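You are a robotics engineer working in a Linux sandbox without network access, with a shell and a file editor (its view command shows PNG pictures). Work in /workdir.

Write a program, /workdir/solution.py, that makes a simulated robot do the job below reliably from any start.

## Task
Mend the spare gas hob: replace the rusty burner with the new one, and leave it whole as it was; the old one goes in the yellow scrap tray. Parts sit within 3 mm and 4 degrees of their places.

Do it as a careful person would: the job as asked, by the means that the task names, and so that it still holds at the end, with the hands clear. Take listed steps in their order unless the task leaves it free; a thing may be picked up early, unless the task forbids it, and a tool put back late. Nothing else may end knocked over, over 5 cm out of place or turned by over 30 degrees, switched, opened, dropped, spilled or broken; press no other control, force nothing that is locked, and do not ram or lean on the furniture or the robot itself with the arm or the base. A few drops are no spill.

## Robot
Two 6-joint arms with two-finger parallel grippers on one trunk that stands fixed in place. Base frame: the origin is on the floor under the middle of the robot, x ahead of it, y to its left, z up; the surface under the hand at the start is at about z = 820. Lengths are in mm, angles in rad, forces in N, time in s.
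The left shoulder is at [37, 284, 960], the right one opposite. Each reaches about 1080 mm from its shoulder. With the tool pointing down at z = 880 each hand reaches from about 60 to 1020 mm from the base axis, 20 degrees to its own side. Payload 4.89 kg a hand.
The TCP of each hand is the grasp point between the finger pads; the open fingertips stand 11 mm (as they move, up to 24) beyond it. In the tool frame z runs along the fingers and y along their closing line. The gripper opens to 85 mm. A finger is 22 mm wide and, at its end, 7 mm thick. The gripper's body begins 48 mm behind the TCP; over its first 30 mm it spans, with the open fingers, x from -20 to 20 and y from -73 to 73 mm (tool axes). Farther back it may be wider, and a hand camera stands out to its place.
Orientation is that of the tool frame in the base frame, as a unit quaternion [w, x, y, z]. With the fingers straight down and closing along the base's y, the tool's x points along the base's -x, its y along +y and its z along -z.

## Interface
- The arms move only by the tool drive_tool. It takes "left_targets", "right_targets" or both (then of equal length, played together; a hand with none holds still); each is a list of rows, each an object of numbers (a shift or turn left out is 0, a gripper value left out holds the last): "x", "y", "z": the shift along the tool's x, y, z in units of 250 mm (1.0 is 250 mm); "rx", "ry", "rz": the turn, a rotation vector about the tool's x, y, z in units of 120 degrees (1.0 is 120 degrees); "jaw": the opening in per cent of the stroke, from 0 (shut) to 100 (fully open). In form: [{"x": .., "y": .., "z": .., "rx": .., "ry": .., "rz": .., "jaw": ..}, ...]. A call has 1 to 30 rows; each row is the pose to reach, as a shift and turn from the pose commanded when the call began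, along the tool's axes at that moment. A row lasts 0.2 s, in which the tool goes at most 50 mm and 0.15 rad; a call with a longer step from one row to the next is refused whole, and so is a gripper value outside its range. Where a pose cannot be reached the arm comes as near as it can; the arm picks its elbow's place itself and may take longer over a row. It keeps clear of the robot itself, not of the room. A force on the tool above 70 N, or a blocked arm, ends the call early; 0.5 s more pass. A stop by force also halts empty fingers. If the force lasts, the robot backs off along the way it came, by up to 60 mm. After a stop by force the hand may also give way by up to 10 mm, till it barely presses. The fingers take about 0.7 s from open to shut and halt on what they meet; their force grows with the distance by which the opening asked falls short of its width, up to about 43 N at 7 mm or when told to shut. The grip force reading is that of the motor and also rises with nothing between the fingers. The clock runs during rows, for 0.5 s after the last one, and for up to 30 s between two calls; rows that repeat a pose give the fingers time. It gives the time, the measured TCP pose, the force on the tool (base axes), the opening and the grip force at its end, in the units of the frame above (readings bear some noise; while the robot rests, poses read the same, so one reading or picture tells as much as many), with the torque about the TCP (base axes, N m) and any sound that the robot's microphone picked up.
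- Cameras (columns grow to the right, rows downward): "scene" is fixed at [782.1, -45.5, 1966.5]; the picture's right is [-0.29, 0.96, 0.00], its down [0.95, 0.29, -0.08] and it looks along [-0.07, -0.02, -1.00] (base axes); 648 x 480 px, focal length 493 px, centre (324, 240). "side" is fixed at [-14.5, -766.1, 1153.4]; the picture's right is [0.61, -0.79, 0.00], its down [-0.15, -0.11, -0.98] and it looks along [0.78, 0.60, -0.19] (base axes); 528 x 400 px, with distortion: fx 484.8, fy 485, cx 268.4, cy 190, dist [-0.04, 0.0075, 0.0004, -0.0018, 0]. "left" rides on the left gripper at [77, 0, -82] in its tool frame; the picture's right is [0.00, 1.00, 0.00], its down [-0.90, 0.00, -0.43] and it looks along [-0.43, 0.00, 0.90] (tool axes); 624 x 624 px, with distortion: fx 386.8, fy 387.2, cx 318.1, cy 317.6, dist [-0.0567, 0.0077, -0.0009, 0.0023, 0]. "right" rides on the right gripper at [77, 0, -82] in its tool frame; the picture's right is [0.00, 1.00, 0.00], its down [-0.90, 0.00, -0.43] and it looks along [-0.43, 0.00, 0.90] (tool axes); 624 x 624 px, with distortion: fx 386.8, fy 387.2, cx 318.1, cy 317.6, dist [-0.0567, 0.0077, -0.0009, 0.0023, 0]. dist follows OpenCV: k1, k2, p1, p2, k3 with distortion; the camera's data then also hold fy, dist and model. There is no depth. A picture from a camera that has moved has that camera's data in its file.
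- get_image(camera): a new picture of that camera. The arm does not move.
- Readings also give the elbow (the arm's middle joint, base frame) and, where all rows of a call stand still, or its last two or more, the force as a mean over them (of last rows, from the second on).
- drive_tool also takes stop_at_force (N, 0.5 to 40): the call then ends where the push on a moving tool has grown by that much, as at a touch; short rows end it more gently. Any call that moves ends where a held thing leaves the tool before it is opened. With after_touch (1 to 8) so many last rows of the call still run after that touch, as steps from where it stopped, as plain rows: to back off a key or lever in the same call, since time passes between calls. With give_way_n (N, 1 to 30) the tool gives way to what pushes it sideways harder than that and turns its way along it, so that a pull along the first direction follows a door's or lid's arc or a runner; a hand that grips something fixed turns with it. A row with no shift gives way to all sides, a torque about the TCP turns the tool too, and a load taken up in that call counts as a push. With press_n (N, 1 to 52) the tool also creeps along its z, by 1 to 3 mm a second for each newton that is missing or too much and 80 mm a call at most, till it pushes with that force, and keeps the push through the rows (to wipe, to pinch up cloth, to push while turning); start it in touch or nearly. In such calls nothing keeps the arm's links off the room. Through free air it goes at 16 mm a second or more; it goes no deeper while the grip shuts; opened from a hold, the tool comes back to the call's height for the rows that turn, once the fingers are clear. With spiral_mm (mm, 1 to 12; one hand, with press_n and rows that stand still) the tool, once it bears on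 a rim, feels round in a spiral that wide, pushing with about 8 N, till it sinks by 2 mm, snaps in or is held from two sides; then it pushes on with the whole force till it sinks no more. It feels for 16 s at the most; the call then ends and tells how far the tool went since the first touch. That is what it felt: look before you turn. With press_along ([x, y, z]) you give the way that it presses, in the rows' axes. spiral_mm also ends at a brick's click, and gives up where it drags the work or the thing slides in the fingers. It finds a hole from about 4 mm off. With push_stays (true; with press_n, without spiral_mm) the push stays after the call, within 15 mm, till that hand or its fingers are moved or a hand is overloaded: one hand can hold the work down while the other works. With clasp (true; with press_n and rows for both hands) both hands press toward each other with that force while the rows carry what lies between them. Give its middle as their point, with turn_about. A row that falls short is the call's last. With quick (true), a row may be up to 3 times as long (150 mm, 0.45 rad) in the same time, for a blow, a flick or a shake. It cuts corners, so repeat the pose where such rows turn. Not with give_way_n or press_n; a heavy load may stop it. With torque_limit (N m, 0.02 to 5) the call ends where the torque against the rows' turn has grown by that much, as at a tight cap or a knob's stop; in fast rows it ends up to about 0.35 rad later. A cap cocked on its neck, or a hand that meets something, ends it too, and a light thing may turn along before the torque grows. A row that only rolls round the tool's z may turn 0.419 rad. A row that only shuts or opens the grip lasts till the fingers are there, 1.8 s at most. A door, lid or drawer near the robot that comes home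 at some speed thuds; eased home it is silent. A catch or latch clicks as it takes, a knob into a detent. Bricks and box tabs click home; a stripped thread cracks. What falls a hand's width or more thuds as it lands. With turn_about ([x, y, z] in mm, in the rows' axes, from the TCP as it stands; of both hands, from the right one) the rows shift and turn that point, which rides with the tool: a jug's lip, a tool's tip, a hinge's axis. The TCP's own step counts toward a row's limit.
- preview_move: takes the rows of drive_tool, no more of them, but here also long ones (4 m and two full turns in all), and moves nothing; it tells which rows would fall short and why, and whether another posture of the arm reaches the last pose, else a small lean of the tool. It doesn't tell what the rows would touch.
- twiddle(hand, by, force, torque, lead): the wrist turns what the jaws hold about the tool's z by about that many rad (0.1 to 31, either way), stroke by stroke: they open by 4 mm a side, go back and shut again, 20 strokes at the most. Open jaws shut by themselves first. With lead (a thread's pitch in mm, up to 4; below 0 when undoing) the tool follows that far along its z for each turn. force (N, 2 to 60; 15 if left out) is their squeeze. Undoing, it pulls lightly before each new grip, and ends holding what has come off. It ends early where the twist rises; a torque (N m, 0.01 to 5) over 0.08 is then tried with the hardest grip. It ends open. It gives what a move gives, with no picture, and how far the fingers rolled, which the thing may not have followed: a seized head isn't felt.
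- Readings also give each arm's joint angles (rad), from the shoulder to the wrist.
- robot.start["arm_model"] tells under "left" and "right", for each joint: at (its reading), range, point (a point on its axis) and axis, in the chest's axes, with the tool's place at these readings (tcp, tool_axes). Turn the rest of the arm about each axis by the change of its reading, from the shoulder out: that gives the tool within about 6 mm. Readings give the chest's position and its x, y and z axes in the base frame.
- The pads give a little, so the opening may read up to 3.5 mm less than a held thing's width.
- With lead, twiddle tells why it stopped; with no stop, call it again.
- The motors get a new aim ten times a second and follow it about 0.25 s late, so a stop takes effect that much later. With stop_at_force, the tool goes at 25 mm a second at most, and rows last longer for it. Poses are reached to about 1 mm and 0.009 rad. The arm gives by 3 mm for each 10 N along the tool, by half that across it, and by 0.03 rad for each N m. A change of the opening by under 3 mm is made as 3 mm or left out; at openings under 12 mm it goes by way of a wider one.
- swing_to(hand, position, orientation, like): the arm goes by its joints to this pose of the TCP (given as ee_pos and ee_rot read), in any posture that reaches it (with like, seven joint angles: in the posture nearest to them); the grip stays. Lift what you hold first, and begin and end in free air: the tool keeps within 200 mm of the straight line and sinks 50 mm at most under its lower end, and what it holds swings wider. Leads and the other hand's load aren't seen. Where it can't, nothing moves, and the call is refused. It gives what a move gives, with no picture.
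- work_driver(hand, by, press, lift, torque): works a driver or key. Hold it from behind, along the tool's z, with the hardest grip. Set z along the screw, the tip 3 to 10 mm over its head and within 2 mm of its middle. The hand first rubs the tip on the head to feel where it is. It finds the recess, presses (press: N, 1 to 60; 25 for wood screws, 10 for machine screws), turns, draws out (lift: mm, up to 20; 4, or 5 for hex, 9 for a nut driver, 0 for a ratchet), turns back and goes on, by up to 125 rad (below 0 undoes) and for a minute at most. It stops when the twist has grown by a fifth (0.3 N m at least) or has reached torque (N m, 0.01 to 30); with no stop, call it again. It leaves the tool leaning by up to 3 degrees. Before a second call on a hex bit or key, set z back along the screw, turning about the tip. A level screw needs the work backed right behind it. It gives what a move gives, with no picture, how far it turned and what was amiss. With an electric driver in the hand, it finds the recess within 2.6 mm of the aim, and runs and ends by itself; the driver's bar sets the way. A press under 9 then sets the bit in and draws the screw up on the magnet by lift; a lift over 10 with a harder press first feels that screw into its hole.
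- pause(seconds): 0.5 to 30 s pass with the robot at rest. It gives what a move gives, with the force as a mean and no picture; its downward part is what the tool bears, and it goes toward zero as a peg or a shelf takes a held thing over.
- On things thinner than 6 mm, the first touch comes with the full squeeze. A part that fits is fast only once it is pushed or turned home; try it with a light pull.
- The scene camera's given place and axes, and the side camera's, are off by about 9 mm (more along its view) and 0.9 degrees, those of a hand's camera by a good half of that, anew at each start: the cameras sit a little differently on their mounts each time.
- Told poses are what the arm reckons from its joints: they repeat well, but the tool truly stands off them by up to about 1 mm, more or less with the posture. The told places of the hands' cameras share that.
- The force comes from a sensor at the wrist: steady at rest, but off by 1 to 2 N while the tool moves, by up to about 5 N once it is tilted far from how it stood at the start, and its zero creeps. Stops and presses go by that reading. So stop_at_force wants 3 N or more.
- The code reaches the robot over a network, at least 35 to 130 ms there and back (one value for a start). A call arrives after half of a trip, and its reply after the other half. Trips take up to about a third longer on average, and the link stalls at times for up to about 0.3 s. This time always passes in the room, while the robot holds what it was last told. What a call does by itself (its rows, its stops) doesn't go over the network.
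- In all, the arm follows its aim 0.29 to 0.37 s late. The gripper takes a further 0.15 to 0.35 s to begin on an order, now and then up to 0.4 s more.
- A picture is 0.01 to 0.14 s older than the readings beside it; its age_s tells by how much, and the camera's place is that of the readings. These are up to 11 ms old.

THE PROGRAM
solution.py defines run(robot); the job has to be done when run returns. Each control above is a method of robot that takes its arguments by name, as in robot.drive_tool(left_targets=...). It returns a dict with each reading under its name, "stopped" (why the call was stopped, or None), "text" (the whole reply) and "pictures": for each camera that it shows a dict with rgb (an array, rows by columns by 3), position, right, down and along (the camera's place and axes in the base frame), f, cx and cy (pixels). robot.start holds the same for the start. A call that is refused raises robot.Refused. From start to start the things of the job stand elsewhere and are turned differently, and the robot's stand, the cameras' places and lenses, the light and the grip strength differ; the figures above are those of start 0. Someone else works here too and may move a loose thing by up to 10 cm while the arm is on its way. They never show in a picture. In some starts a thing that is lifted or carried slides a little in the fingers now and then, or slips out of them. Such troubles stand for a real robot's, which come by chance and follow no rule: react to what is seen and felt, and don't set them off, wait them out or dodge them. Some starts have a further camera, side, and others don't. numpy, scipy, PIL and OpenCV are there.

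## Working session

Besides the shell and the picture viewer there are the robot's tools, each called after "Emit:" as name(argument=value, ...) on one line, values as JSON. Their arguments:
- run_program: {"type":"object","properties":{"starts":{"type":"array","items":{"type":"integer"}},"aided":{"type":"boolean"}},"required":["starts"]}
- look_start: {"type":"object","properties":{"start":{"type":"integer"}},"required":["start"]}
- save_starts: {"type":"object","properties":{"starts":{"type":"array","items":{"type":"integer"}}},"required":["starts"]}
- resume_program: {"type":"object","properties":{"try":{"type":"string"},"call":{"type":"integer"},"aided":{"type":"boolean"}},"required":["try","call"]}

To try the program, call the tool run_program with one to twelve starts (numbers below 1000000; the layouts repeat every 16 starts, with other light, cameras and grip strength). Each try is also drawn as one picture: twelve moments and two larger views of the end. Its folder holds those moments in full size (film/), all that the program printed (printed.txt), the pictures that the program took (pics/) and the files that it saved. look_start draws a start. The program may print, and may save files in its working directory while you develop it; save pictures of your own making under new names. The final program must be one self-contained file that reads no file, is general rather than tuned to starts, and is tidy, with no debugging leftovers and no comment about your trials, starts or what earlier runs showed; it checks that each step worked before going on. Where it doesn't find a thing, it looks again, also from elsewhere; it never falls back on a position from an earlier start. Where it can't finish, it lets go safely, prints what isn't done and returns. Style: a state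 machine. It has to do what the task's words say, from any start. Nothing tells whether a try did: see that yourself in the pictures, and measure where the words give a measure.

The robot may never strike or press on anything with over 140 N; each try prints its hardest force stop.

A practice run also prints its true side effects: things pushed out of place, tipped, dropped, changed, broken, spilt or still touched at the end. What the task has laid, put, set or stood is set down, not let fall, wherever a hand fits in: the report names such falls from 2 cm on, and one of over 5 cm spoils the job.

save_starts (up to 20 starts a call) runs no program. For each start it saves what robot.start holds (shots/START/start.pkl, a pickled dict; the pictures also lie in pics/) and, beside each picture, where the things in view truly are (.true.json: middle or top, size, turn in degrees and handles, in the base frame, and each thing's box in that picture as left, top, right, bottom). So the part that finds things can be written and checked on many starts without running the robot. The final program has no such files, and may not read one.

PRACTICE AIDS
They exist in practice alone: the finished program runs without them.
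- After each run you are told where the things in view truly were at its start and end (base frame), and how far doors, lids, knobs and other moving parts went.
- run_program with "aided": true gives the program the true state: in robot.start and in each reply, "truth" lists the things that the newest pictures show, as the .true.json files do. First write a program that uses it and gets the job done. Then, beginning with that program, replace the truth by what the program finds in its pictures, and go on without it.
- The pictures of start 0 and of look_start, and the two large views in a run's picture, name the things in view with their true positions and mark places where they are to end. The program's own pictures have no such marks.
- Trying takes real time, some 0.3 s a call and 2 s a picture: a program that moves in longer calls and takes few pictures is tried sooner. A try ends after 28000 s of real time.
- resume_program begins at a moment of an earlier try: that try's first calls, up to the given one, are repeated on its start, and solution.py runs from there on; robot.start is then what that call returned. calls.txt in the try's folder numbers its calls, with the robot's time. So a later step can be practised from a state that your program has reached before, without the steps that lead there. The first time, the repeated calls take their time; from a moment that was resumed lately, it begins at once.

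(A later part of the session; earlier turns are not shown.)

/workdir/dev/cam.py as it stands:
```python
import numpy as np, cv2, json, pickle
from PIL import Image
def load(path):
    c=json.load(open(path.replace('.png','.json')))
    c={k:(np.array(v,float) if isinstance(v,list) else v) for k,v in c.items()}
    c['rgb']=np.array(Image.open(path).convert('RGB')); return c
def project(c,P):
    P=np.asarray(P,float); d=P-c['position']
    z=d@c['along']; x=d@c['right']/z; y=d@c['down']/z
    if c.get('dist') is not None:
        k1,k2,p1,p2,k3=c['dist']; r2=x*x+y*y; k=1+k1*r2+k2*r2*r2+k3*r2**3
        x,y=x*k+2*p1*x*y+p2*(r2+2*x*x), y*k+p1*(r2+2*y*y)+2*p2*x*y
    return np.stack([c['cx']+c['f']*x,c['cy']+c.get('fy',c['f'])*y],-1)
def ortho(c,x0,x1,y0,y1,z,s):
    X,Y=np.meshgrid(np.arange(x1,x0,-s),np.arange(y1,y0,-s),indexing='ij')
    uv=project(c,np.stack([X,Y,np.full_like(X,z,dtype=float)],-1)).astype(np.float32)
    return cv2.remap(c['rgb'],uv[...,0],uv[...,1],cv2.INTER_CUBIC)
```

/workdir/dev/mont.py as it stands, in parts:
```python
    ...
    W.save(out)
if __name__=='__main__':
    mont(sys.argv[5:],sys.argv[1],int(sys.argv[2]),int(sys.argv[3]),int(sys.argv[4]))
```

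Emit:
run_program(starts=[0,3,4,6,7,8], aided=true)

```text
start 0: the program ran to its end; ended at 43 s after 24 calls; force stops 0; side effects: burner cap is still touched; picture: runs/006_start0/film.png
truly, at the start (base frame, mm): new burner middle [885.0, 248.0, 848.0], turned 116.0 degrees; drip bowl middle [801.0, -50.0, 895.0], turned -90.0 degrees; flame cap middle [801.0, -50.0, 911.0], turned -90.0 degrees; pan support middle [801.0, -50.0, 915.0], turned -90.0 degrees; rusty burner middle [801.0, -50.0, 880.0], turned -90.0 degrees; yellow scrap tray top [691.0, -360.0, 824.0], turned -90.0 degrees; wooden block middle [676.0, 260.0, 832.0], turned -90.0 degrees; scrap tray middle [691.0, -360.0, 835.0], turned -90.0 degrees; spare hob knob middle [652.0, -120.0, 860.0], turned to 0.0 degrees (shut 0.0, open 90.0); gas hob leaflet middle [882.0, -424.0, 953.0], turned -92.0 degrees
truly, at the end (base frame, mm): new burner middle [885.0, 248.0, 848.0], turned 116.0 degrees; drip bowl middle [801.0, -50.0, 895.0], turned -90.0 degrees; flame cap middle [696.0, 55.0, 930.0], turned -90.0 degrees; pan support middle [686.0, -770.0, 840.0], turned -90.0 degrees; rusty burner middle [801.0, -50.0, 880.0], turned -90.0 degrees; yellow scrap tray top [691.0, -360.0, 824.0], turned -90.0 degrees; spare gas hob middle [801.0, -50.0, 857.0], turned -90.0 degrees; spare hob knob middle [652.0, -120.0, 860.0], turned to 0.0 degrees (shut 0.0, open 90.0); wooden block middle [676.0, 260.0, 832.0], turned -90.0 degrees; top left dish cupboard drawer middle [721.0, 35.0, 647.0], slid to 0.0 (shut 0.0, open 308.0); scrap tray middle [691.0, -360.0, 835.0], turned -90.0 degrees
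truly, parts that move: spare hob knob turns from 0 (shut) to 90 (open) degrees: 0 at the start, 0 to 0 on the way, 0 at the end; top left dish cupboard drawer slides from 0 (shut) to 308 (open) mm: 0 at the start, 0 to 0 on the way, 0 at the end; top right dish cupboard drawer slides from 0 (shut) to 308 (open) mm: 0 at the start, 0 to 0 on the way, 0 at the end; right dish cupboard door turns from 0 (shut) to 108 (open) degrees: 0 at the start, 0 to 0 on the way, 0 at the end
lift right pos [757.4 -94.2 977.4] err [ 0.2 -0.4  0.4] [-0.19  0.17 -0.23] F [-0.1 -0.2 -4.5] M [-0.13  0.16 -0.01] w 4.8 gf 40.7 stop  t 8.7
   T pan support [801.0, -50.0, 955.0] -90.0 0 [933.0, 976.0]
 right pos [632.7 -94.2 977.1] err [ 0.5 -0.4  0.1] [-0.19  0.17 -0.23] F [ 0.2 -0.1 -3.7] M [-0.13  0.19  0.  ] w 4.8 gf 41.2 stop  t 10.9
 right pos [ 631.9 -813.8  977.3] err [-0.3  0.   0.3] [-0.15  0.06 -0.08] F [ 0.1  0.3 -4.4] M [-0.2   0.21  0.  ] w 4.8 gf 40.5 stop  t 17.4
   T pan support [686.0, -770.0, 858.0] -90.0 0 [837.0, 879.0]
 right pos [801.2 -50.8 957.4] err [ 0.2 -0.8 -0.6] [ 0.09  0.14 -0.04] F [-0.3 -0.3 -0.5] M [ 0.04 -0.04  0.  ] w 68.5 gf 0.1 stop  t 34.3
cap grip right pos [801.4 -49.8 930.9] err [0.4 0.2 0.2] [ 0.2   0.16 -0.04] F [ 0.2 -0.1  0. ] M [0.03 0.04 0.01] w 53.6 gf 42.0 stop  t 38.5
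lifted right pos [801.  -49.7 950.1] err [ 0.   0.3 -0.6] [ 0.2   0.16 -0.04] F [-0.2 -0.1 -1.8] M [ 0.03 -0.01  0.  ] w 53.6 gf 42.5 stop  t 40.9
   T flame cap [801.0, -50.0, 930.0] -90.0 0 [922.0, 939.0]
carried right pos [696.7  54.8 949.9] err [ 0.7 -0.2 -0.1] [ 0.11  0.02 -0.04] F [ 0.3 -0.6 -1.6] M [0.1  0.04 0.  ] w 53.6 gf 42.6 stop  t 43.3
[]
   T flame cap [696.0, 55.0, 930.0] -90.0 0 [922.0, 939.0]

start 3: the program ran to its end; ended at 41 s after 24 calls; force stops 0; side effects: burner cap is still touched; picture: runs/006_start3/film.png
truly, at the start (base frame, mm): new burner middle [773.0, 183.0, 854.0], turned -58.0 degrees; drip bowl middle [801.0, -50.0, 895.0], turned -90.0 degrees; flame cap middle [801.0, -50.0, 911.0], turned -90.0 degrees; pan support middle [801.0, -50.0, 915.0], turned -90.0 degrees; rusty burner middle [801.0, -50.0, 880.0], turned -90.0 degrees; yellow scrap tray top [691.0, -360.0, 824.0], turned -90.0 degrees; spare hob knob middle [652.0, -120.0, 860.0], turned to 0.0 degrees (shut 0.0, open 90.0); wooden block middle [773.0, 183.0, 832.0], turned -58.0 degrees; scrap tray middle [691.0, -360.0, 835.0], turned -90.0 degrees
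truly, at the end (base frame, mm): new burner middle [773.0, 183.0, 854.0], turned -58.0 degrees; drip bowl middle [801.0, -50.0, 895.0], turned -90.0 degrees; flame cap middle [696.0, 54.0, 930.0], turned -90.0 degrees; pan support middle [686.0, -771.0, 840.0], turned -90.0 degrees; rusty burner middle [801.0, -50.0, 880.0], turned -90.0 degrees; yellow scrap tray top [691.0, -360.0, 824.0], turned -90.0 degrees; spare gas hob middle [801.0, -50.0, 857.0], turned -90.0 degrees; wooden block middle [773.0, 183.0, 832.0], turned -58.0 degrees; spare hob knob middle [652.0, -120.0, 860.0], turned to 0.0 degrees (shut 0.0, open 90.0); top left dish cupboard drawer middle [721.0, 35.0, 647.0], slid to 0.0 (shut 0.0, open 308.0); scrap tray middle [691.0, -360.0, 835.0], turned -90.0 degrees
truly, parts that move: spare hob knob turns from 0 (shut) to 90 (open) degrees: 0 at the start, 0 to 0 on the way, 0 at the end; top left dish cupboard drawer slides from 0 (shut) to 308 (open) mm: 0 at the start, 0 to 0 on the way, 0 at the end; top right dish cupboard drawer slides from 0 (shut) to 308 (open) mm: 0 at the start, 0 to 0 on the way, 0 at the end; right dish cupboard door turns from 0 (shut) to 108 (open) degrees: 0 at the start, 0 to 0 on the way, 0 at the end
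lift right pos [757.  -94.  976.5] err [-0.2 -0.2 -0.5] [-0.04  0.11 -0.18] F [ 0.5  0.1 -3.4] M [-0.18  0.21  0.  ] w 4.8 gf 28.0 stop  t 8.8
   T pan support [802.0, -51.0, 955.0] -90.0 0 [934.0, 976.0]
 right pos [632.  -93.8 976.8] err [-0.2  0.  -0.2] [-0.04  0.11 -0.18] F [ 0.8 -0.6 -3.9] M [-0.06  0.27  0.  ] w 4.8 gf 27.5 stop  t 11.0
 right pos [ 631.6 -814.6  976.7] err [-0.6 -0.8 -0.3] [ 0.02  0.26 -0.23] F [ 0.8 -0.3 -3.4] M [-0.11  0.26 -0.03] w 4.8 gf 28.3 stop  t 17.5
   T pan support [686.0, -772.0, 858.0] -90.0 0 [836.0, 879.0]
 right pos [800.9 -50.5 957.9] err [-0.1 -0.5 -0.1] [-0.16  0.2  -0.04] F [ 0.2 -0.7  0.8] M [ 0.12  0.01 -0.03] w 68.4 gf 0.1 stop  t 33.0
cap grip right pos [801.1 -50.2 931.1] err [ 0.1 -0.2  0.4] [-0.02  0.11 -0.04] F [ 0.6 -1.   0.4] M [0.13 0.09 0.  ] w 53.6 gf 29.1 stop  t 36.2
lifted right pos [800.9 -50.1 950.5] err [-0.1 -0.1 -0.2] [-0.02  0.11 -0.04] F [ 0.6 -0.8 -1. ] M [ 0.13  0.09 -0.02] w 53.6 gf 29.1 stop  t 38.6
   T flame cap [801.0, -51.0, 931.0] -90.0 0 [922.0, 939.0]
carried right pos [695.8  55.1 950.1] err [-0.2  0.1  0.1] [-0.02  0.11 -0.04] F [ 0.9 -0.4 -0.9] M [ 0.08  0.12 -0.01] w 53.6 gf 29.5 stop  t 41.0
[]
   T flame cap [696.0, 54.0, 930.0] -90.0 0 [922.0, 939.0]

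start 4: the program ran to its end; ended at 42 s after 24 calls; force stops 0; side effects: burner cap is still touched; picture: runs/006_start4/film.png
truly, at the start (base frame, mm): new burner middle [790.0, 173.0, 848.0], turned 107.0 degrees; drip bowl middle [801.0, -50.0, 895.0], turned -90.0 degrees; flame cap middle [801.0, -50.0, 911.0], turned -90.0 degrees; pan support middle [801.0, -50.0, 915.0], turned -90.0 degrees; rusty burner middle [801.0, -50.0, 880.0], turned -90.0 degrees; yellow scrap tray top [691.0, -360.0, 824.0], turned -90.0 degrees; wooden block middle [676.0, 260.0, 832.0], turned -90.0 degrees; spare hob knob middle [652.0, -120.0, 860.0], turned to 0.0 degrees (shut 0.0, open 90.0); scrap tray middle [691.0, -360.0, 835.0], turned -90.0 degrees
truly, at the end (base frame, mm): new burner middle [790.0, 173.0, 848.0], turned 107.0 degrees; drip bowl middle [801.0, -50.0, 895.0], turned -90.0 degrees; flame cap middle [695.0, 56.0, 930.0], turned -90.0 degrees; pan support middle [686.0, -770.0, 840.0], turned -90.0 degrees; rusty burner middle [801.0, -50.0, 880.0], turned -90.0 degrees; yellow scrap tray top [691.0, -360.0, 824.0], turned -90.0 degrees; spare gas hob middle [801.0, -50.0, 857.0], turned -90.0 degrees; spare hob knob middle [652.0, -120.0, 860.0], turned to 0.0 degrees (shut 0.0, open 90.0); wooden block middle [676.0, 260.0, 832.0], turned -90.0 degrees; top left dish cupboard drawer middle [721.0, 35.0, 647.0], slid to 0.0 (shut 0.0, open 308.0); scrap tray middle [691.0, -360.0, 835.0], turned -90.0 degrees
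truly, parts that move: spare hob knob turns from 0 (shut) to 90 (open) degrees: 0 at the start, 0 to 0 on the way, 0 at the end; top left dish cupboard drawer slides from 0 (shut) to 308 (open) mm: 0 at the start, 0 to 0 on the way, 0 at the end; top right dish cupboard drawer slides from 0 (shut) to 308 (open) mm: 0 at the start, 0 to 0 on the way, 0 at the end; right dish cupboard door turns from 0 (shut) to 108 (open) degrees: 0 at the start, 0 to 0 on the way, 0 at the end
lift right pos [756.7 -94.6 976.2] err [-0.5 -0.8 -0.8] [ 0.02  0.26 -0.08] F [ 0.6  0.5 -3.8] M [-0.22  0.25 -0.02] w 4.7 gf 26.6 stop  t 8.9
   T pan support [800.0, -50.0, 955.0] -90.0 0 [933.0, 976.0]
 right pos [632.4 -94.  976.8] err [ 0.2 -0.2 -0.2] [ 0.04 -0.11 -0.08] F [ 0.4  0.3 -2.6] M [-0.2   0.22  0.  ] w 4.7 gf 26.5 stop  t 11.1
 right pos [ 631.5 -814.4  976.9] err [-0.7 -0.6 -0.1] [ 0.04 -0.11 -0.08] F [ 0.1  0.6 -3.8] M [-0.24  0.19 -0.01] w 4.7 gf 26.9 stop  t 17.6
   T pan support [686.0, -770.0, 859.0] -90.0 0 [838.0, 880.0]
 right pos [800.6 -50.  957. ] err [-0.4  0.  -1. ] [-0.02  0.11  0.07] F [0.5 0.6 0.2] M [-0.07  0.07 -0.01] w 68.0 gf 0.1 stop  t 33.6
cap grip right pos [801.5 -50.5 930.7] err [ 0.5 -0.5  0. ] [0.   0.   0.07] F [0.2 0.9 0.5] M [-0.12  0.06  0.01] w 53.6 gf 27.8 stop  t 37.4
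lifted right pos [801.3 -50.6 950. ] err [ 0.3 -0.6 -0.7] [0.   0.   0.07] F [ 0.1 -0.2 -1.1] M [ 0.03  0.03 -0.02] w 53.6 gf 28.2 stop  t 39.8
   T flame cap [801.0, -49.0, 931.0] -90.0 0 [922.0, 939.0]
carried right pos [696.4  54.7 950. ] err [ 0.4 -0.3  0. ] [0.   0.   0.07] F [ 0.4  0.4 -0.1] M [-0.05  0.06 -0.02] w 53.6 gf 29.1 stop  t 42.2
[]
   T flame cap [695.0, 56.0, 930.0] -90.0 0 [922.0, 939.0]

start 6: the program ran to its end; ended at 41 s after 24 calls; force stops 0; side effects: none; picture: runs/006_start6/film.png
truly, at the start (base frame, mm): new burner middle [868.0, 185.0, 848.0], turned -127.0 degrees; drip bowl middle [801.0, -50.0, 895.0], turned -90.0 degrees; flame cap middle [801.0, -50.0, 911.0], turned -90.0 degrees; pan support middle [801.0, -50.0, 915.0], turned -90.0 degrees; rusty burner middle [801.0, -50.0, 880.0], turned -90.0 degrees; yellow scrap tray top [691.0, -360.0, 824.0], turned -90.0 degrees; wooden block middle [676.0, 260.0, 832.0], turned -90.0 degrees; spare hob knob middle [652.0, -120.0, 860.0], turned to 0.0 degrees (shut 0.0, open 90.0); spare gas hob middle [801.0, -50.0, 857.0], turned -90.0 degrees; scrap tray middle [691.0, -360.0, 835.0], turned -90.0 degrees
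truly, at the end (base frame, mm): new burner middle [868.0, 185.0, 848.0], turned -127.0 degrees; drip bowl middle [801.0, -50.0, 895.0], turned -90.0 degrees; flame cap middle [703.0, 51.0, 903.0], turned -88.0 degrees; pan support middle [686.0, -770.0, 840.0], turned -90.0 degrees; rusty burner middle [801.0, -50.0, 880.0], turned -90.0 degrees; yellow scrap tray top [691.0, -360.0, 824.0], turned -90.0 degrees; spare gas hob middle [801.0, -50.0, 857.0], turned -90.0 degrees; spare hob knob middle [652.0, -120.0, 860.0], turned to 0.0 degrees (shut 0.0, open 90.0); wooden block middle [676.0, 260.0, 832.0], turned -90.0 degrees; top left dish cupboard drawer middle [721.0, 35.0, 647.0], slid to 0.0 (shut 0.0, open 308.0); scrap tray middle [691.0, -360.0, 835.0], turned -90.0 degrees
truly, parts that move: spare hob knob turns from 0 (shut) to 90 (open) degrees: 0 at the start, 0 to 0 on the way, 0 at the end; top left dish cupboard drawer slides from 0 (shut) to 308 (open) mm: 0 at the start, 0 to 0 on the way, 0 at the end; top right dish cupboard drawer slides from 0 (shut) to 308 (open) mm: 0 at the start, 0 to 0 on the way, 0 at the end; right dish cupboard door turns from 0 (shut) to 108 (open) degrees: 0 at the start, 0 to 0 on the way, 0 at the end
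lift right pos [757.  -94.2 976.9] err [-0.2 -0.4 -0.1] [-0.11 -0.04  0.03] F [ 0.4 -0.5 -4.3] M [-0.09  0.21 -0.01] w 4.8 gf 19.7 stop  t 8.4
   T pan support [801.0, -50.0, 955.0] -90.0 0 [933.0, 976.0]
 right pos [632.1 -93.9 976.6] err [-0.1 -0.1 -0.4] [-0.11 -0.04  0.03] F [ 0.4  0.  -3.6] M [-0.14  0.21 -0.01] w 4.8 gf 19.9 stop  t 10.6
 right pos [ 632.2 -814.1  977.3] err [ 0.  -0.3  0.3] [-0.11 -0.04  0.03] F [ 0.2 -0.3 -3.9] M [-0.11  0.18 -0.01] w 4.8 gf 19.9 stop  t 17.1
   T pan support [685.0, -771.0, 851.0] -90.0 7 [815.0, 888.0]
 right pos [800.6 -49.4 957.5] err [-0.4  0.6 -0.5] [0.   0.   0.07] F [-0.1 -0.6  0. ] M [ 0.07 -0.03  0.  ] w 68.5 gf 0.0 stop  t 32.4
cap grip right pos [800.8 -49.7 931.2] err [-0.2  0.3  0.5] [ 0.16 -0.2   0.07] F [ 0.5  0.2 -0.1] M [-0.02  0.07  0.01] w 53.5 gf 21.9 stop  t 35.5
lifted right pos [800.9 -49.7 950.9] err [-0.1  0.3  0.2] [ 0.16 -0.2   0.07] F [ 0.4  0.  -1.8] M [-0.01  0.04  0.  ] w 53.5 gf 22.0 stop  t 38.0
   T flame cap [801.0, -50.0, 931.0] -90.0 0 [923.0, 939.0]
carried right pos [695.3  55.  949.4] err [0. 0. 0.] [0. 0. 0.] F [ 0.1 -0.1 -0.1] M [0. 0. 0.] w 0.0 gf 14.7 stop in row 8 (right hand): the held thing left the tool; the comma t 40.7
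['stopped in row 8 (right hand): the held thing left the tool; the commanded pose is now the measured one']
   T flame cap [703.0, 51.0, 903.0] -88.0 0 [895.0, 911.0]

start 7: the program ran to its end; ended at 42 s after 24 calls; force stops 0; side effects: burner cap is still touched; picture: runs/006_start7/film.png
truly, at the start (base frame, mm): new burner middle [736.0, 168.0, 854.0], turned -94.0 degrees; drip bowl middle [801.0, -50.0, 895.0], turned -90.0 degrees; flame cap middle [801.0, -50.0, 911.0], turned -90.0 degrees; pan support middle [801.0, -50.0, 915.0], turned -90.0 degrees; rusty burner middle [801.0, -50.0, 880.0], turned -90.0 degrees; yellow scrap tray top [691.0, -360.0, 824.0], turned -90.0 degrees; scrap tray middle [691.0, -360.0, 835.0], turned -90.0 degrees; spare hob knob middle [652.0, -120.0, 860.0], turned to 0.0 degrees (shut 0.0, open 90.0); gas hob leaflet middle [883.0, -435.0, 953.0], turned -88.0 degrees
truly, at the end (base frame, mm): new burner middle [736.0, 168.0, 854.0], turned -94.0 degrees; drip bowl middle [801.0, -50.0, 895.0], turned -90.0 degrees; flame cap middle [696.0, 55.0, 931.0], turned -90.0 degrees; pan support middle [686.0, -770.0, 840.0], turned -90.0 degrees; rusty burner middle [801.0, -50.0, 880.0], turned -90.0 degrees; yellow scrap tray top [691.0, -360.0, 824.0], turned -90.0 degrees; wooden block middle [736.0, 168.0, 832.0], turned -94.0 degrees; spare gas hob middle [801.0, -50.0, 857.0], turned -90.0 degrees; spare hob knob middle [652.0, -120.0, 860.0], turned to 0.0 degrees (shut 0.0, open 90.0); top left dish cupboard drawer middle [721.0, 35.0, 647.0], slid to 0.0 (shut 0.0, open 308.0); scrap tray middle [691.0, -360.0, 835.0], turned -90.0 degrees
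truly, parts that move: spare hob knob turns from 0 (shut) to 90 (open) degrees: 0 at the start, 0 to 0 on the way, 0 at the end; top left dish cupboard drawer slides from 0 (shut) to 308 (open) mm: 0 at the start, 0 to 0 on the way, 0 at the end; top right dish cupboard drawer slides from 0 (shut) to 308 (open) mm: 0 at the start, 0 to 0 on the way, 0 at the end; right dish cupboard door turns from 0 (shut) to 108 (open) degrees: 0 at the start, 0 to 0 on the way, 0 at the end
lift right pos [757.1 -94.5 976.5] err [-0.1 -0.7 -0.5] [-0.18  0.42  0.13] F [ 0.1  0.1 -3.8] M [-0.16  0.19 -0.02] w 4.8 gf 29.6 stop  t 8.9
   T pan support [801.0, -51.0, 955.0] -90.0 0 [933.0, 976.0]
 right pos [632.  -94.2 976.6] err [-0.2 -0.4 -0.4] [-0.24  0.27  0.18] F [-0.2  0.1 -3.7] M [-0.14  0.13 -0.01] w 4.8 gf 29.2 stop  t 11.1
 right pos [ 632.  -813.9  976.7] err [-0.2 -0.1 -0.3] [-0.11 -0.04 -0.23] F [-0.3  0.3 -3.6] M [-0.16  0.12  0.01] w 4.8 gf 29.4 stop  t 17.6
   T pan support [685.0, -771.0, 852.0] -90.0 7 [815.0, 889.0]
 right pos [801.3 -49.7 957.9] err [ 0.3  0.3 -0.1] [0.09 0.14 0.07] F [-0.5 -0.3  0. ] M [ 0.07 -0.09  0.  ] w 68.3 gf 0.0 stop  t 33.4
cap grip right pos [801.4 -50.  930.8] err [0.4 0.  0.1] [0.22 0.05 0.07] F [ 0.  -0.2  0.2] M [ 0.01 -0.01  0.01] w 53.6 gf 31.6 stop  t 36.5
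lifted right pos [801.1 -50.2 950.5] err [ 0.1 -0.2 -0.2] [0.22 0.05 0.07] F [-0.6 -0.1 -1.5] M [ 0.01 -0.09 -0.02] w 53.6 gf 31.1 stop  t 39.0
   T flame cap [801.0, -50.0, 931.0] -90.0 0 [923.0, 940.0]
carried right pos [695.5  55.  950. ] err [-0.5  0.   0. ] [0.22 0.05 0.07] F [ 0.4 -0.2 -1. ] M [0.05 0.05 0.02] w 53.6 gf 31.2 stop  t 41.5
[]
   T flame cap [696.0, 55.0, 931.0] -90.0 0 [922.0, 939.0]

start 8: the program ran to its end; ended at 44 s after 24 calls; force stops 0; side effects: burner cap is still touched; picture: runs/006_start8/film.png
truly, at the start (base frame, mm): new burner middle [785.0, 175.0, 848.0], turned 12.0 degrees; drip bowl middle [801.0, -50.0, 895.0], turned -90.0 degrees; flame cap middle [801.0, -50.0, 911.0], turned -90.0 degrees; pan support middle [801.0, -50.0, 915.0], turned -90.0 degrees; rusty burner middle [801.0, -50.0, 880.0], turned -90.0 degrees; yellow scrap tray top [691.0, -360.0, 824.0], turned -90.0 degrees; wooden block middle [676.0, 260.0, 832.0], turned -90.0 degrees; spare hob knob middle [652.0, -120.0, 860.0], turned to 0.0 degrees (shut 0.0, open 90.0); scrap tray middle [691.0, -360.0, 835.0], turned -90.0 degrees; spare gas hob middle [801.0, -50.0, 857.0], turned -90.0 degrees
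truly, at the end (base frame, mm): new burner middle [785.0, 175.0, 848.0], turned 12.0 degrees; drip bowl middle [801.0, -50.0, 895.0], turned -90.0 degrees; flame cap middle [696.0, 55.0, 931.0], turned -90.0 degrees; pan support middle [687.0, -770.0, 840.0], turned -90.0 degrees; rusty burner middle [801.0, -50.0, 880.0], turned -90.0 degrees; yellow scrap tray top [691.0, -360.0, 824.0], turned -90.0 degrees; spare gas hob middle [801.0, -50.0, 857.0], turned -90.0 degrees; spare hob knob middle [652.0, -120.0, 860.0], turned to -0.0 degrees (shut 0.0, open 90.0); wooden block middle [676.0, 260.0, 832.0], turned -90.0 degrees; top left dish cupboard drawer middle [721.0, 35.0, 647.0], slid to 0.0 (shut 0.0, open 308.0); scrap tray middle [691.0, -360.0, 835.0], turned -90.0 degrees
truly, parts that move: spare hob knob turns from 0 (shut) to 90 (open) degrees: 0 at the start, 0 to 0 on the way, -0 at the end; top left dish cupboard drawer slides from 0 (shut) to 308 (open) mm: 0 at the start, 0 to 0 on the way, 0 at the end; top right dish cupboard drawer slides from 0 (shut) to 308 (open) mm: 0 at the start, 0 to 0 on the way, 0 at the end; right dish cupboard door turns from 0 (shut) to 108 (open) degrees: 0 at the start, 0 to 0 on the way, 0 at the end
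lift right pos [757.1 -93.6 977.4] err [-0.1  0.2  0.4] [-0.24  0.27  0.03] F [-0.1 -0.3 -3.5] M [-0.11  0.13 -0.01] w 4.8 gf 21.6 stop  t 10.8
   T pan support [801.0, -50.0, 953.0] -90.0 2 [927.0, 978.0]
 right pos [632.5 -94.  976.9] err [ 0.3 -0.2 -0.1] [-0.04  0.11 -0.08] F [ 0.4 -0.7 -3.9] M [-0.04  0.21  0.  ] w 4.8 gf 21.5 stop  t 13.1
 right pos [ 632.3 -814.3  977.4] err [ 0.1 -0.5  0.4] [-0.04  0.11 -0.08] F [-0.9  0.  -4. ] M [-0.15  0.02  0.  ] w 4.8 gf 21.8 stop  t 19.7
   T pan support [686.0, -771.0, 851.0] -90.0 6 [816.0, 885.0]
 right pos [800.9 -50.  957.5] err [-0.1  0.  -0.5] [-0.31 -0.19  0.18] F [-0.9 -0.7  0.3] M [ 0.09 -0.12  0.  ] w 68.0 gf 0.1 stop  t 35.8
cap grip right pos [800.6 -50.3 930.5] err [-0.4 -0.3 -0.2] [ 0.02 -0.11  0.07] F [-0.8 -0.4  0. ] M [ 0.02 -0.11  0.01] w 53.6 gf 24.0 stop  t 38.9
lifted right pos [801.2 -50.3 950.1] err [ 0.2 -0.3 -0.6] [ 0.02 -0.11  0.07] F [-0.2 -0.1 -1.5] M [ 0.01 -0.03 -0.01] w 53.6 gf 23.4 stop  t 41.5
   T flame cap [801.0, -50.0, 931.0] -90.0 0 [923.0, 940.0]
carried right pos [696.1  54.8 950.2] err [ 0.1 -0.2  0.2] [ 0.02 -0.11  0.07] F [ 0.  -0.4 -1.6] M [ 0.08 -0.01  0.  ] w 53.6 gf 24.0 stop  t 44.0
[]
   T flame cap [696.0, 55.0, 931.0] -90.0 0 [923.0, 939.0]
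```

```bash
cd /workdir/dev; cat > geo.py <<'EOF'
from cam import *
import glob
from scipy.spatial.transform import Rotation as Rot
from scipy.optimize import least_squares
from scipy.ndimage import map_coordinates
def corr(c,he):
    R=np.stack([c['right'],c['down'],c['along']],1); U,_,V=np.linalg.svd(R); R=U@V
    d=dict(c); d['position']=c['position']+R@he[:3]; R=R@Rot.from_rotvec(he[3:6]).as_matrix()
    d['right'],d['down'],d['along']=R.T; return d
def grad(c,s=0.8):
    if 'g' not in c:
        I=np.sqrt(c['rgb'].astype(np.float32)+4); I=cv2.GaussianBlur(I,(0,0),s)
        c['g']=(cv2.Sobel(I,-1,1,0)/8,cv2.Sobel(I,-1,0,1)/8)
    return c['g']
def resp(c,uv,n):
    gx,gy=grad(c); m=uv.astype(np.float32).reshape(len(uv),-1,2)
    a=cv2.remap(gx,m[...,0],m[...,1],cv2.INTER_LINEAR); b=cv2.remap(gy,m[...,0],m[...,1],cv2.INTER_LINEAR)
    return np.linalg.norm(a*n[:,None,0,None]+b*n[:,None,1,None],axis=-1)
def normals(c,P,T):
    uv=project(c,P); t=project(c,P+T*0.1)-uv; t/=np.linalg.norm(t,axis=1)[:,None]
    return uv,np.stack([t[:,1],-t[:,0]],1)
def search(c,P,T,rad):
    uv,n=normals(c,P,T); s=np.arange(-rad,rad+.01,.25)
    r=resp(c,uv[:,None]+s[None,:,None]*n[:,None],n); k=r.argmax(1)
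    ok=(k>0)&(k<len(s)-1)&(r.max(1)>0.25)&(uv.min(1)>8)&(uv.max(1)<616)
    return uv+s[k][:,None]*n,n,ok
def circ(C,r,z,n=120):
    a=np.linspace(0,2*np.pi,n,endpoint=False)
    return np.stack([C[0]+r*np.cos(a),C[1]+r*np.sin(a),z+0*a],1),np.stack([-np.sin(a),np.cos(a),0*a],1)
def square(C,h,z,n=30):
    s=np.linspace(-.93,.93,n)*h; P=[];T=[]
    for u in ([1,0],[0,1],[-1,0],[0,-1]):
        v=np.array([-u[1],u[0],0]); P.append(np.array([C[0]+u[0]*h,C[1]+u[1]*h,z])+s[:,None]*v); T.append(np.tile(v,(n,1)))
    return np.vstack(P),np.vstack(T).astype(float)
if __name__=='__main__':
    A=[load(f) for f in sorted(glob.glob('../runs/003_start0/pics/*right.png'))[1:14]]
    B=[load(f'../runs/005_start0/pics/{k}_right.png') for k in ['101','103','105','108','133','135','138','140']]
    for c in A+B: grad(c)
    def edges(x,c,isB):
        C=x[6:8]; E=[square(C,x[9],x[8])]
        if isB: E.append(circ(C,x[10],x[8]))
        return np.vstack([e[0] for e in E]),np.vstack([e[1] for e in E])
    x=np.array([0,0,0,0,0,0,801,-50,895,140,68.])
    for rad in [14,10,6,4,3,2,2]:
        obs=[]
        for c in A+B:
            isB=any(c is b for b in B)
            q,n,ok=search(corr(c,x[:6]),*edges(x,c,isB),rad); obs.append((c,isB,q,n,ok))
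        def res(x): return np.concatenate([(((project(corr(c,x[:6]),edges(x,c,b)[0])-q)*n).sum(1))[ok] for c,b,q,n,ok in obs])
        r=least_squares(res,x,loss='cauchy',f_scale=max(.5,rad/6),x_scale=[1,1,1,.003,.003,.003,1,1,1,1,1]); x=r.x
        print(rad,x[:3].round(2),np.degrees(x[3:6]).round(2),x[6:].round(2),np.median(abs(r.fun)).round(2),len(r.fun))
    np.save('/tmp/he0.npy',x)
EOF
python3 geo.py
```

```text
14 [ 4.48  0.43 -3.09] [ 0.21 -0.48  0.47] [801.82 -50.82 894.31 140.76  69.65] 0.38 2819
10 [ 4.54  0.42 -3.23] [ 0.21 -0.49  0.45] [801.84 -50.81 894.3  140.81  69.74] 0.37 2856
6 [ 4.6   0.27 -3.24] [ 0.19 -0.5   0.46] [801.84 -50.79 894.2  140.87  69.78] 0.31 2831
4 [ 4.59  0.2  -3.36] [ 0.18 -0.5   0.47] [801.84 -50.79 894.21 140.95  69.81] 0.28 2793
3 [ 4.57  0.13 -3.4 ] [ 0.17 -0.49  0.47] [801.84 -50.79 894.19 140.99  69.82] 0.27 2774
2 [ 4.54  0.12 -3.48] [ 0.17 -0.49  0.47] [801.85 -50.78 894.2  141.03  69.84] 0.26 2740
2 [ 4.53  0.12 -3.47] [ 0.17 -0.49  0.47] [801.85 -50.78 894.19 141.04  69.84] 0.26 2737
```

```bash
cd /workdir/dev; cat > prof.py <<'EOF'
from geo import *
import matplotlib; matplotlib.use('Agg'); import matplotlib.pyplot as plt
x=np.load('/tmp/he0.npy')
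def rzmap(cs,C,rs,zs):
    M=np.zeros((len(zs),len(rs)))
    for c in cs:
        grad(c); d=corr(c,x[:6])
        for i,z in enumerate(zs):
            PT=[circ(C,r,z,60) for r in rs]; P=np.vstack([p for p,t in PT]); T=np.vstack([t for p,t in PT])
            uv,n=normals(d,P,T); M[i]+=np.minimum(resp(c,uv[:,None],n),0.8).reshape(len(rs),-1).mean(1)
    return M/len(cs)
def L(run,ks): return [load(f'../runs/{run}_start0/pics/{k}_right.png') for k in ks]
if __name__=='__main__':
    A=[load(f) for f in sorted(glob.glob('../runs/003_start0/pics/*right.png'))[1:14]]
    fig,ax=plt.subplots(3,1,figsize=(19,20))
    for a,(cs,z0,z1) in zip(ax,[(A,875,925),(L('004',['040','043','045','047','050']),875,925),(L('005',['101','103','105','108','110','133','135','138','140']),845,915)]):
        rs=np.arange(5,102,.33); zs=np.arange(z0,z1,.5)
        a.imshow(rzmap(cs,x[6:8],rs,zs),extent=[rs[0],rs[-1],zs[0],zs[-1]],origin='lower',aspect='auto',cmap='magma'); a.set_xticks(range(6,102,2)); a.set_yticks(range(z0,z1,2)); a.grid(alpha=.15)
    plt.tight_layout(); plt.savefig('/tmp/a.png',dpi=90)
EOF
python3 prof.py
```

```text
Traceback (most recent call last):
  File "/workdir/dev/prof.py", line 2, in <module>
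    import matplotlib; matplotlib.use('Agg'); import matplotlib.pyplot as plt
    ^^^^^^^^^^^^^^^^^
ModuleNotFoundError: No module named 'matplotlib'
```

View /tmp/a.png

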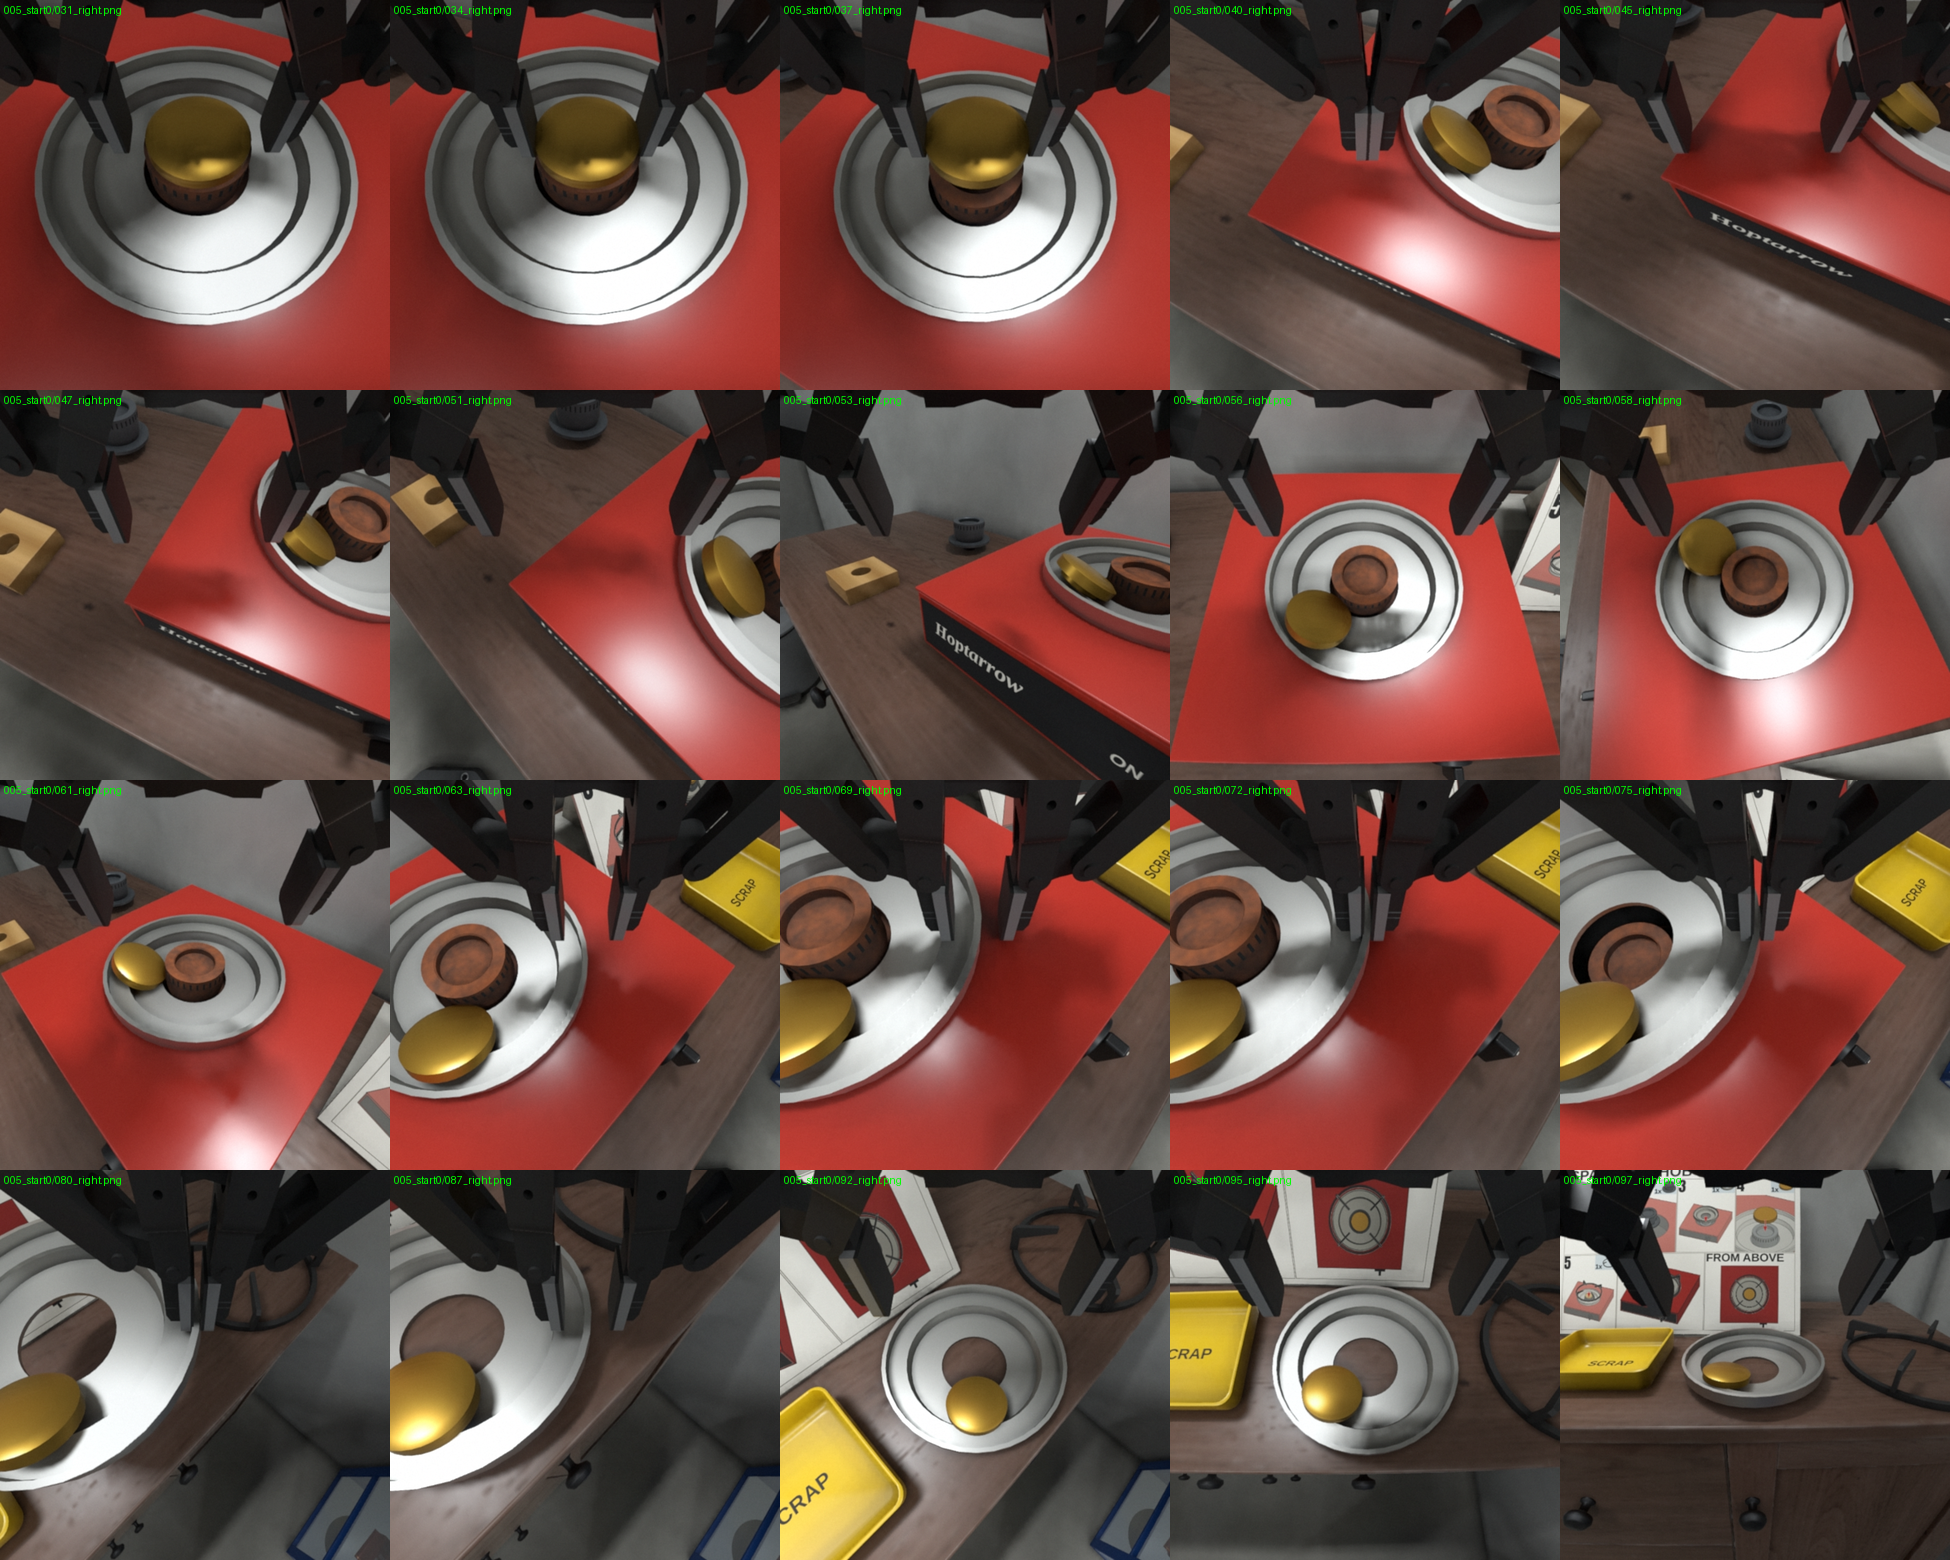

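```bash
cd /workdir/dev; python3 - <<'EOF'
s=open('prof.py').read()
s=s.replace("import matplotlib; matplotlib.use('Agg'); import matplotlib.pyplot as plt\n","")
s=s[:s.index("    fig,ax")]+'''    out=[]
    for (cs,z0,z1) in [(A,878,922),(L('004',['040','043','045','047','050']),878,922),(L('005',['101','103','105','108','110','133','135','138','140']),846,914)]:
        rs=np.arange(5,102,.333); zs=np.arange(z1,z0,-.5)
        M=rzmap(cs,x[6:8],rs,zs); im=cv2.applyColorMap(np.uint8(255*M/M.max()),cv2.COLORMAP_MAGMA); im=cv2.resize(im,None,fx=5,fy=4,interpolation=cv2.INTER_CUBIC)
        from scipy.ndimage import maximum_filter
        for i,j in zip(*np.where((M==maximum_filter(M,(7,7)))&(M>.55*M.max()))):
            cv2.putText(im,'%.1f,%.1f'%(rs[j],zs[i]),(j*5+4,i*4),0,.4,(0,255,0)); cv2.circle(im,(j*5+2,i*4+2),2,(255,0,0),-1)
        out.append(im)
    cv2.imwrite('/tmp/p.png',np.vstack(out))
'''
open('prof.py','w').write(s)
EOF
python3 prof.py && echo ok
```

```text
ok
```

View /tmp/p.png

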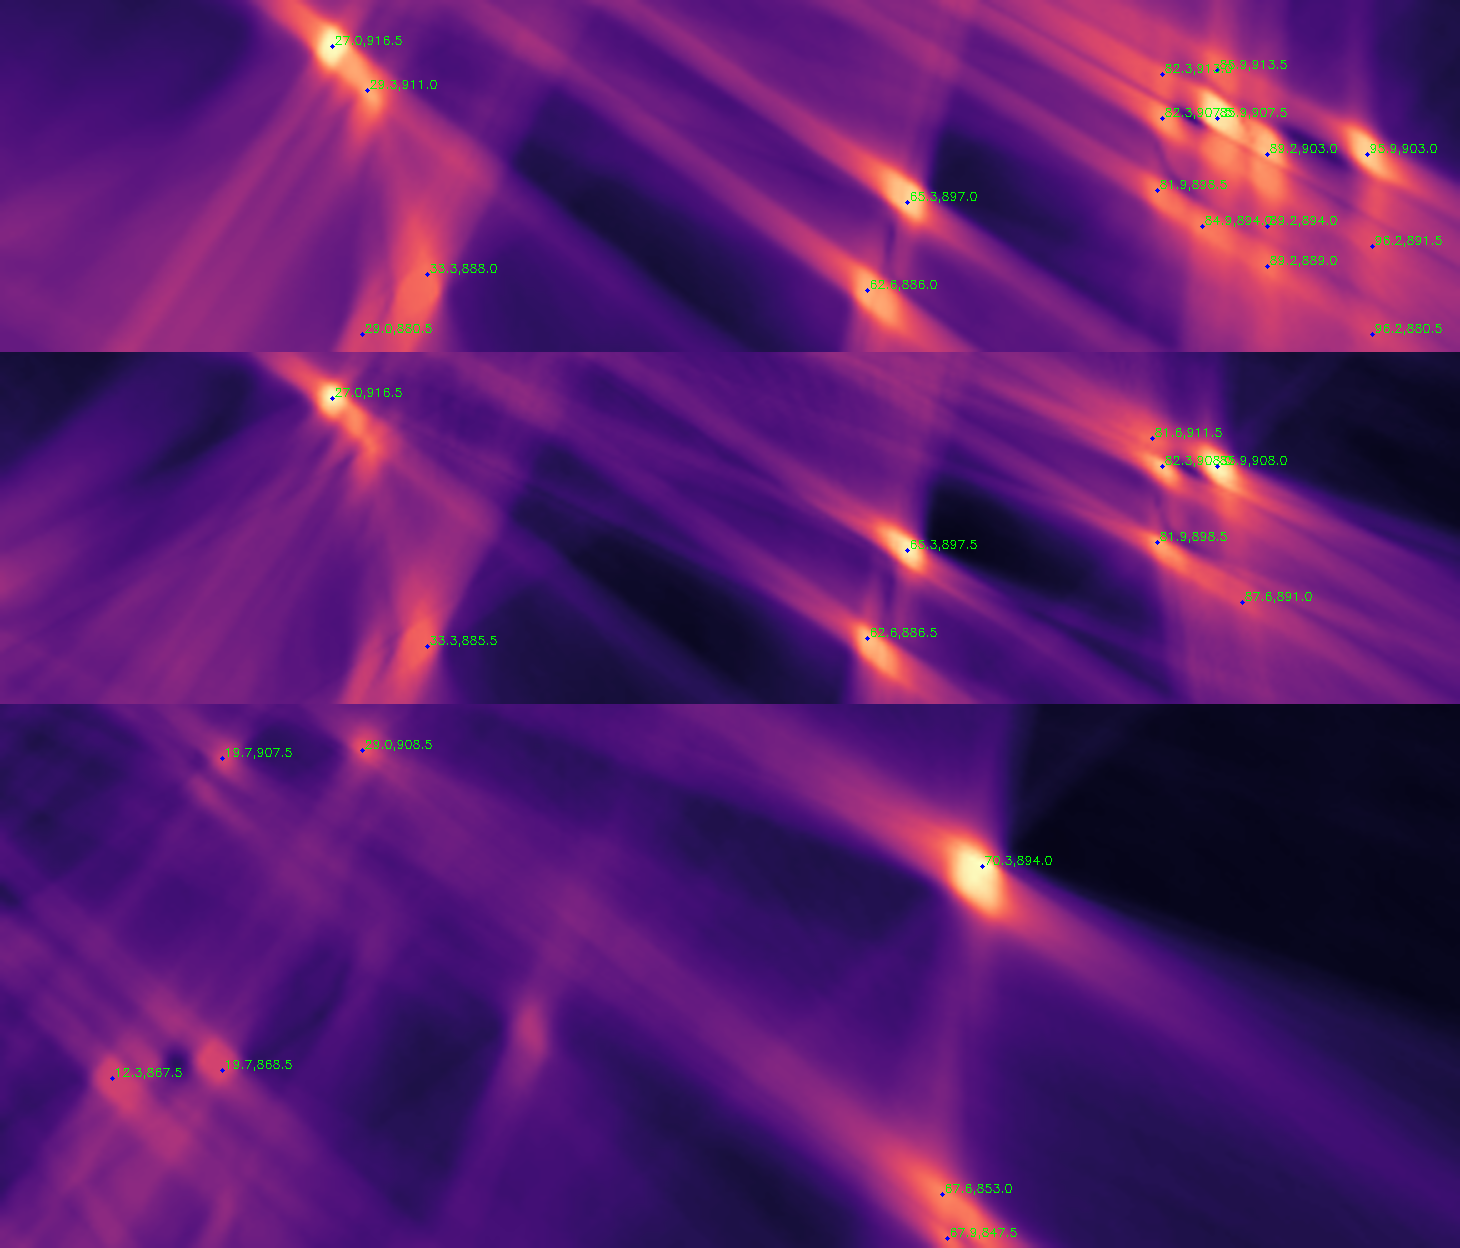

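```bash
cd /workdir/dev; cat > prong.py <<'EOF'
from prof import *
def plane(c,O,u,v,u0,u1,v0,v1,s,lab=5):
    U,V=np.meshgrid(np.arange(u0,u1,s),np.arange(v1,v0,-s))
    uv=project(c,O+U[...,None]*u+V[...,None]*v).astype(np.float32)
    im=cv2.remap(c['rgb'],uv[...,0],uv[...,1],cv2.INTER_CUBIC); im=np.uint8(255*(im/255.)**.55)
    for k in range(int(np.ceil(u0/lab))*lab,int(u1),lab):
        j=int((k-u0)/s); im[::4,j]=(0,255,0); cv2.putText(im,str(k),(j+1,10),0,.35,(255,255,0))
    for k in range(int(np.ceil(v0/lab))*lab+lab*(v0%lab==0),int(v1),lab):
        i=int((v1-k)/s); im[i,::4]=(0,255,0); cv2.putText(im,str(k),(0,i),0,.35,(255,255,0))
    return im
if __name__=='__main__':
    out=[]
    O=np.array([x[6],x[7],894.5])
    for k,a,sg in [('030',135,1),('030',-45,-1),('027',-135,-1),('027',135,1)]:
        c=corr(L('003',[k])[0],x[:6]); u=np.array([np.cos(np.radians(a)),np.sin(np.radians(a)),0]); n=np.array([-u[1],u[0],0])
        n*=np.sign((c['position']-O)@n)
        out.append(plane(c,O+2.5*n,u,np.array([0,0,1.]),35,110,-5,50,.16))
    Image.fromarray(np.vstack([np.hstack(out[:2]),np.hstack(out[2:])])).save('/tmp/p.png')
    # fingers in tool frame
    outs=[]
    for f,w in [('../runs/003_start0/pics/036_right.png',85.1),('../runs/005_start0/pics/133_right.png',85.1)]:
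        c=load(f); c['position']=np.array([77,0,-82.]); a=np.arctan2(.4295,.903); c['right']=np.array([0,1.,0]); c['down']=np.array([-np.cos(a),0,-np.sin(a)]); c['along']=np.array([-np.sin(a),0,np.cos(a)])
        c=corr(c,x[:6])
        for sg in (1,-1):
            outs.append(plane(c,np.array([0,sg*w/2,0]),np.array([1.,0,0]),np.array([0,0,1.]),-20,20,-35,20,.12))
            outs.append(plane(c,np.array([11,0,0]),np.array([0,sg*1.,0]),np.array([0,0,1.]),35,75,-35,20,.12))
    Image.fromarray(np.vstack([np.hstack(outs[:4]),np.hstack(outs[4:])])).save('/tmp/q.png')
EOF
python3 prong.py
```

```text
(no output)
```

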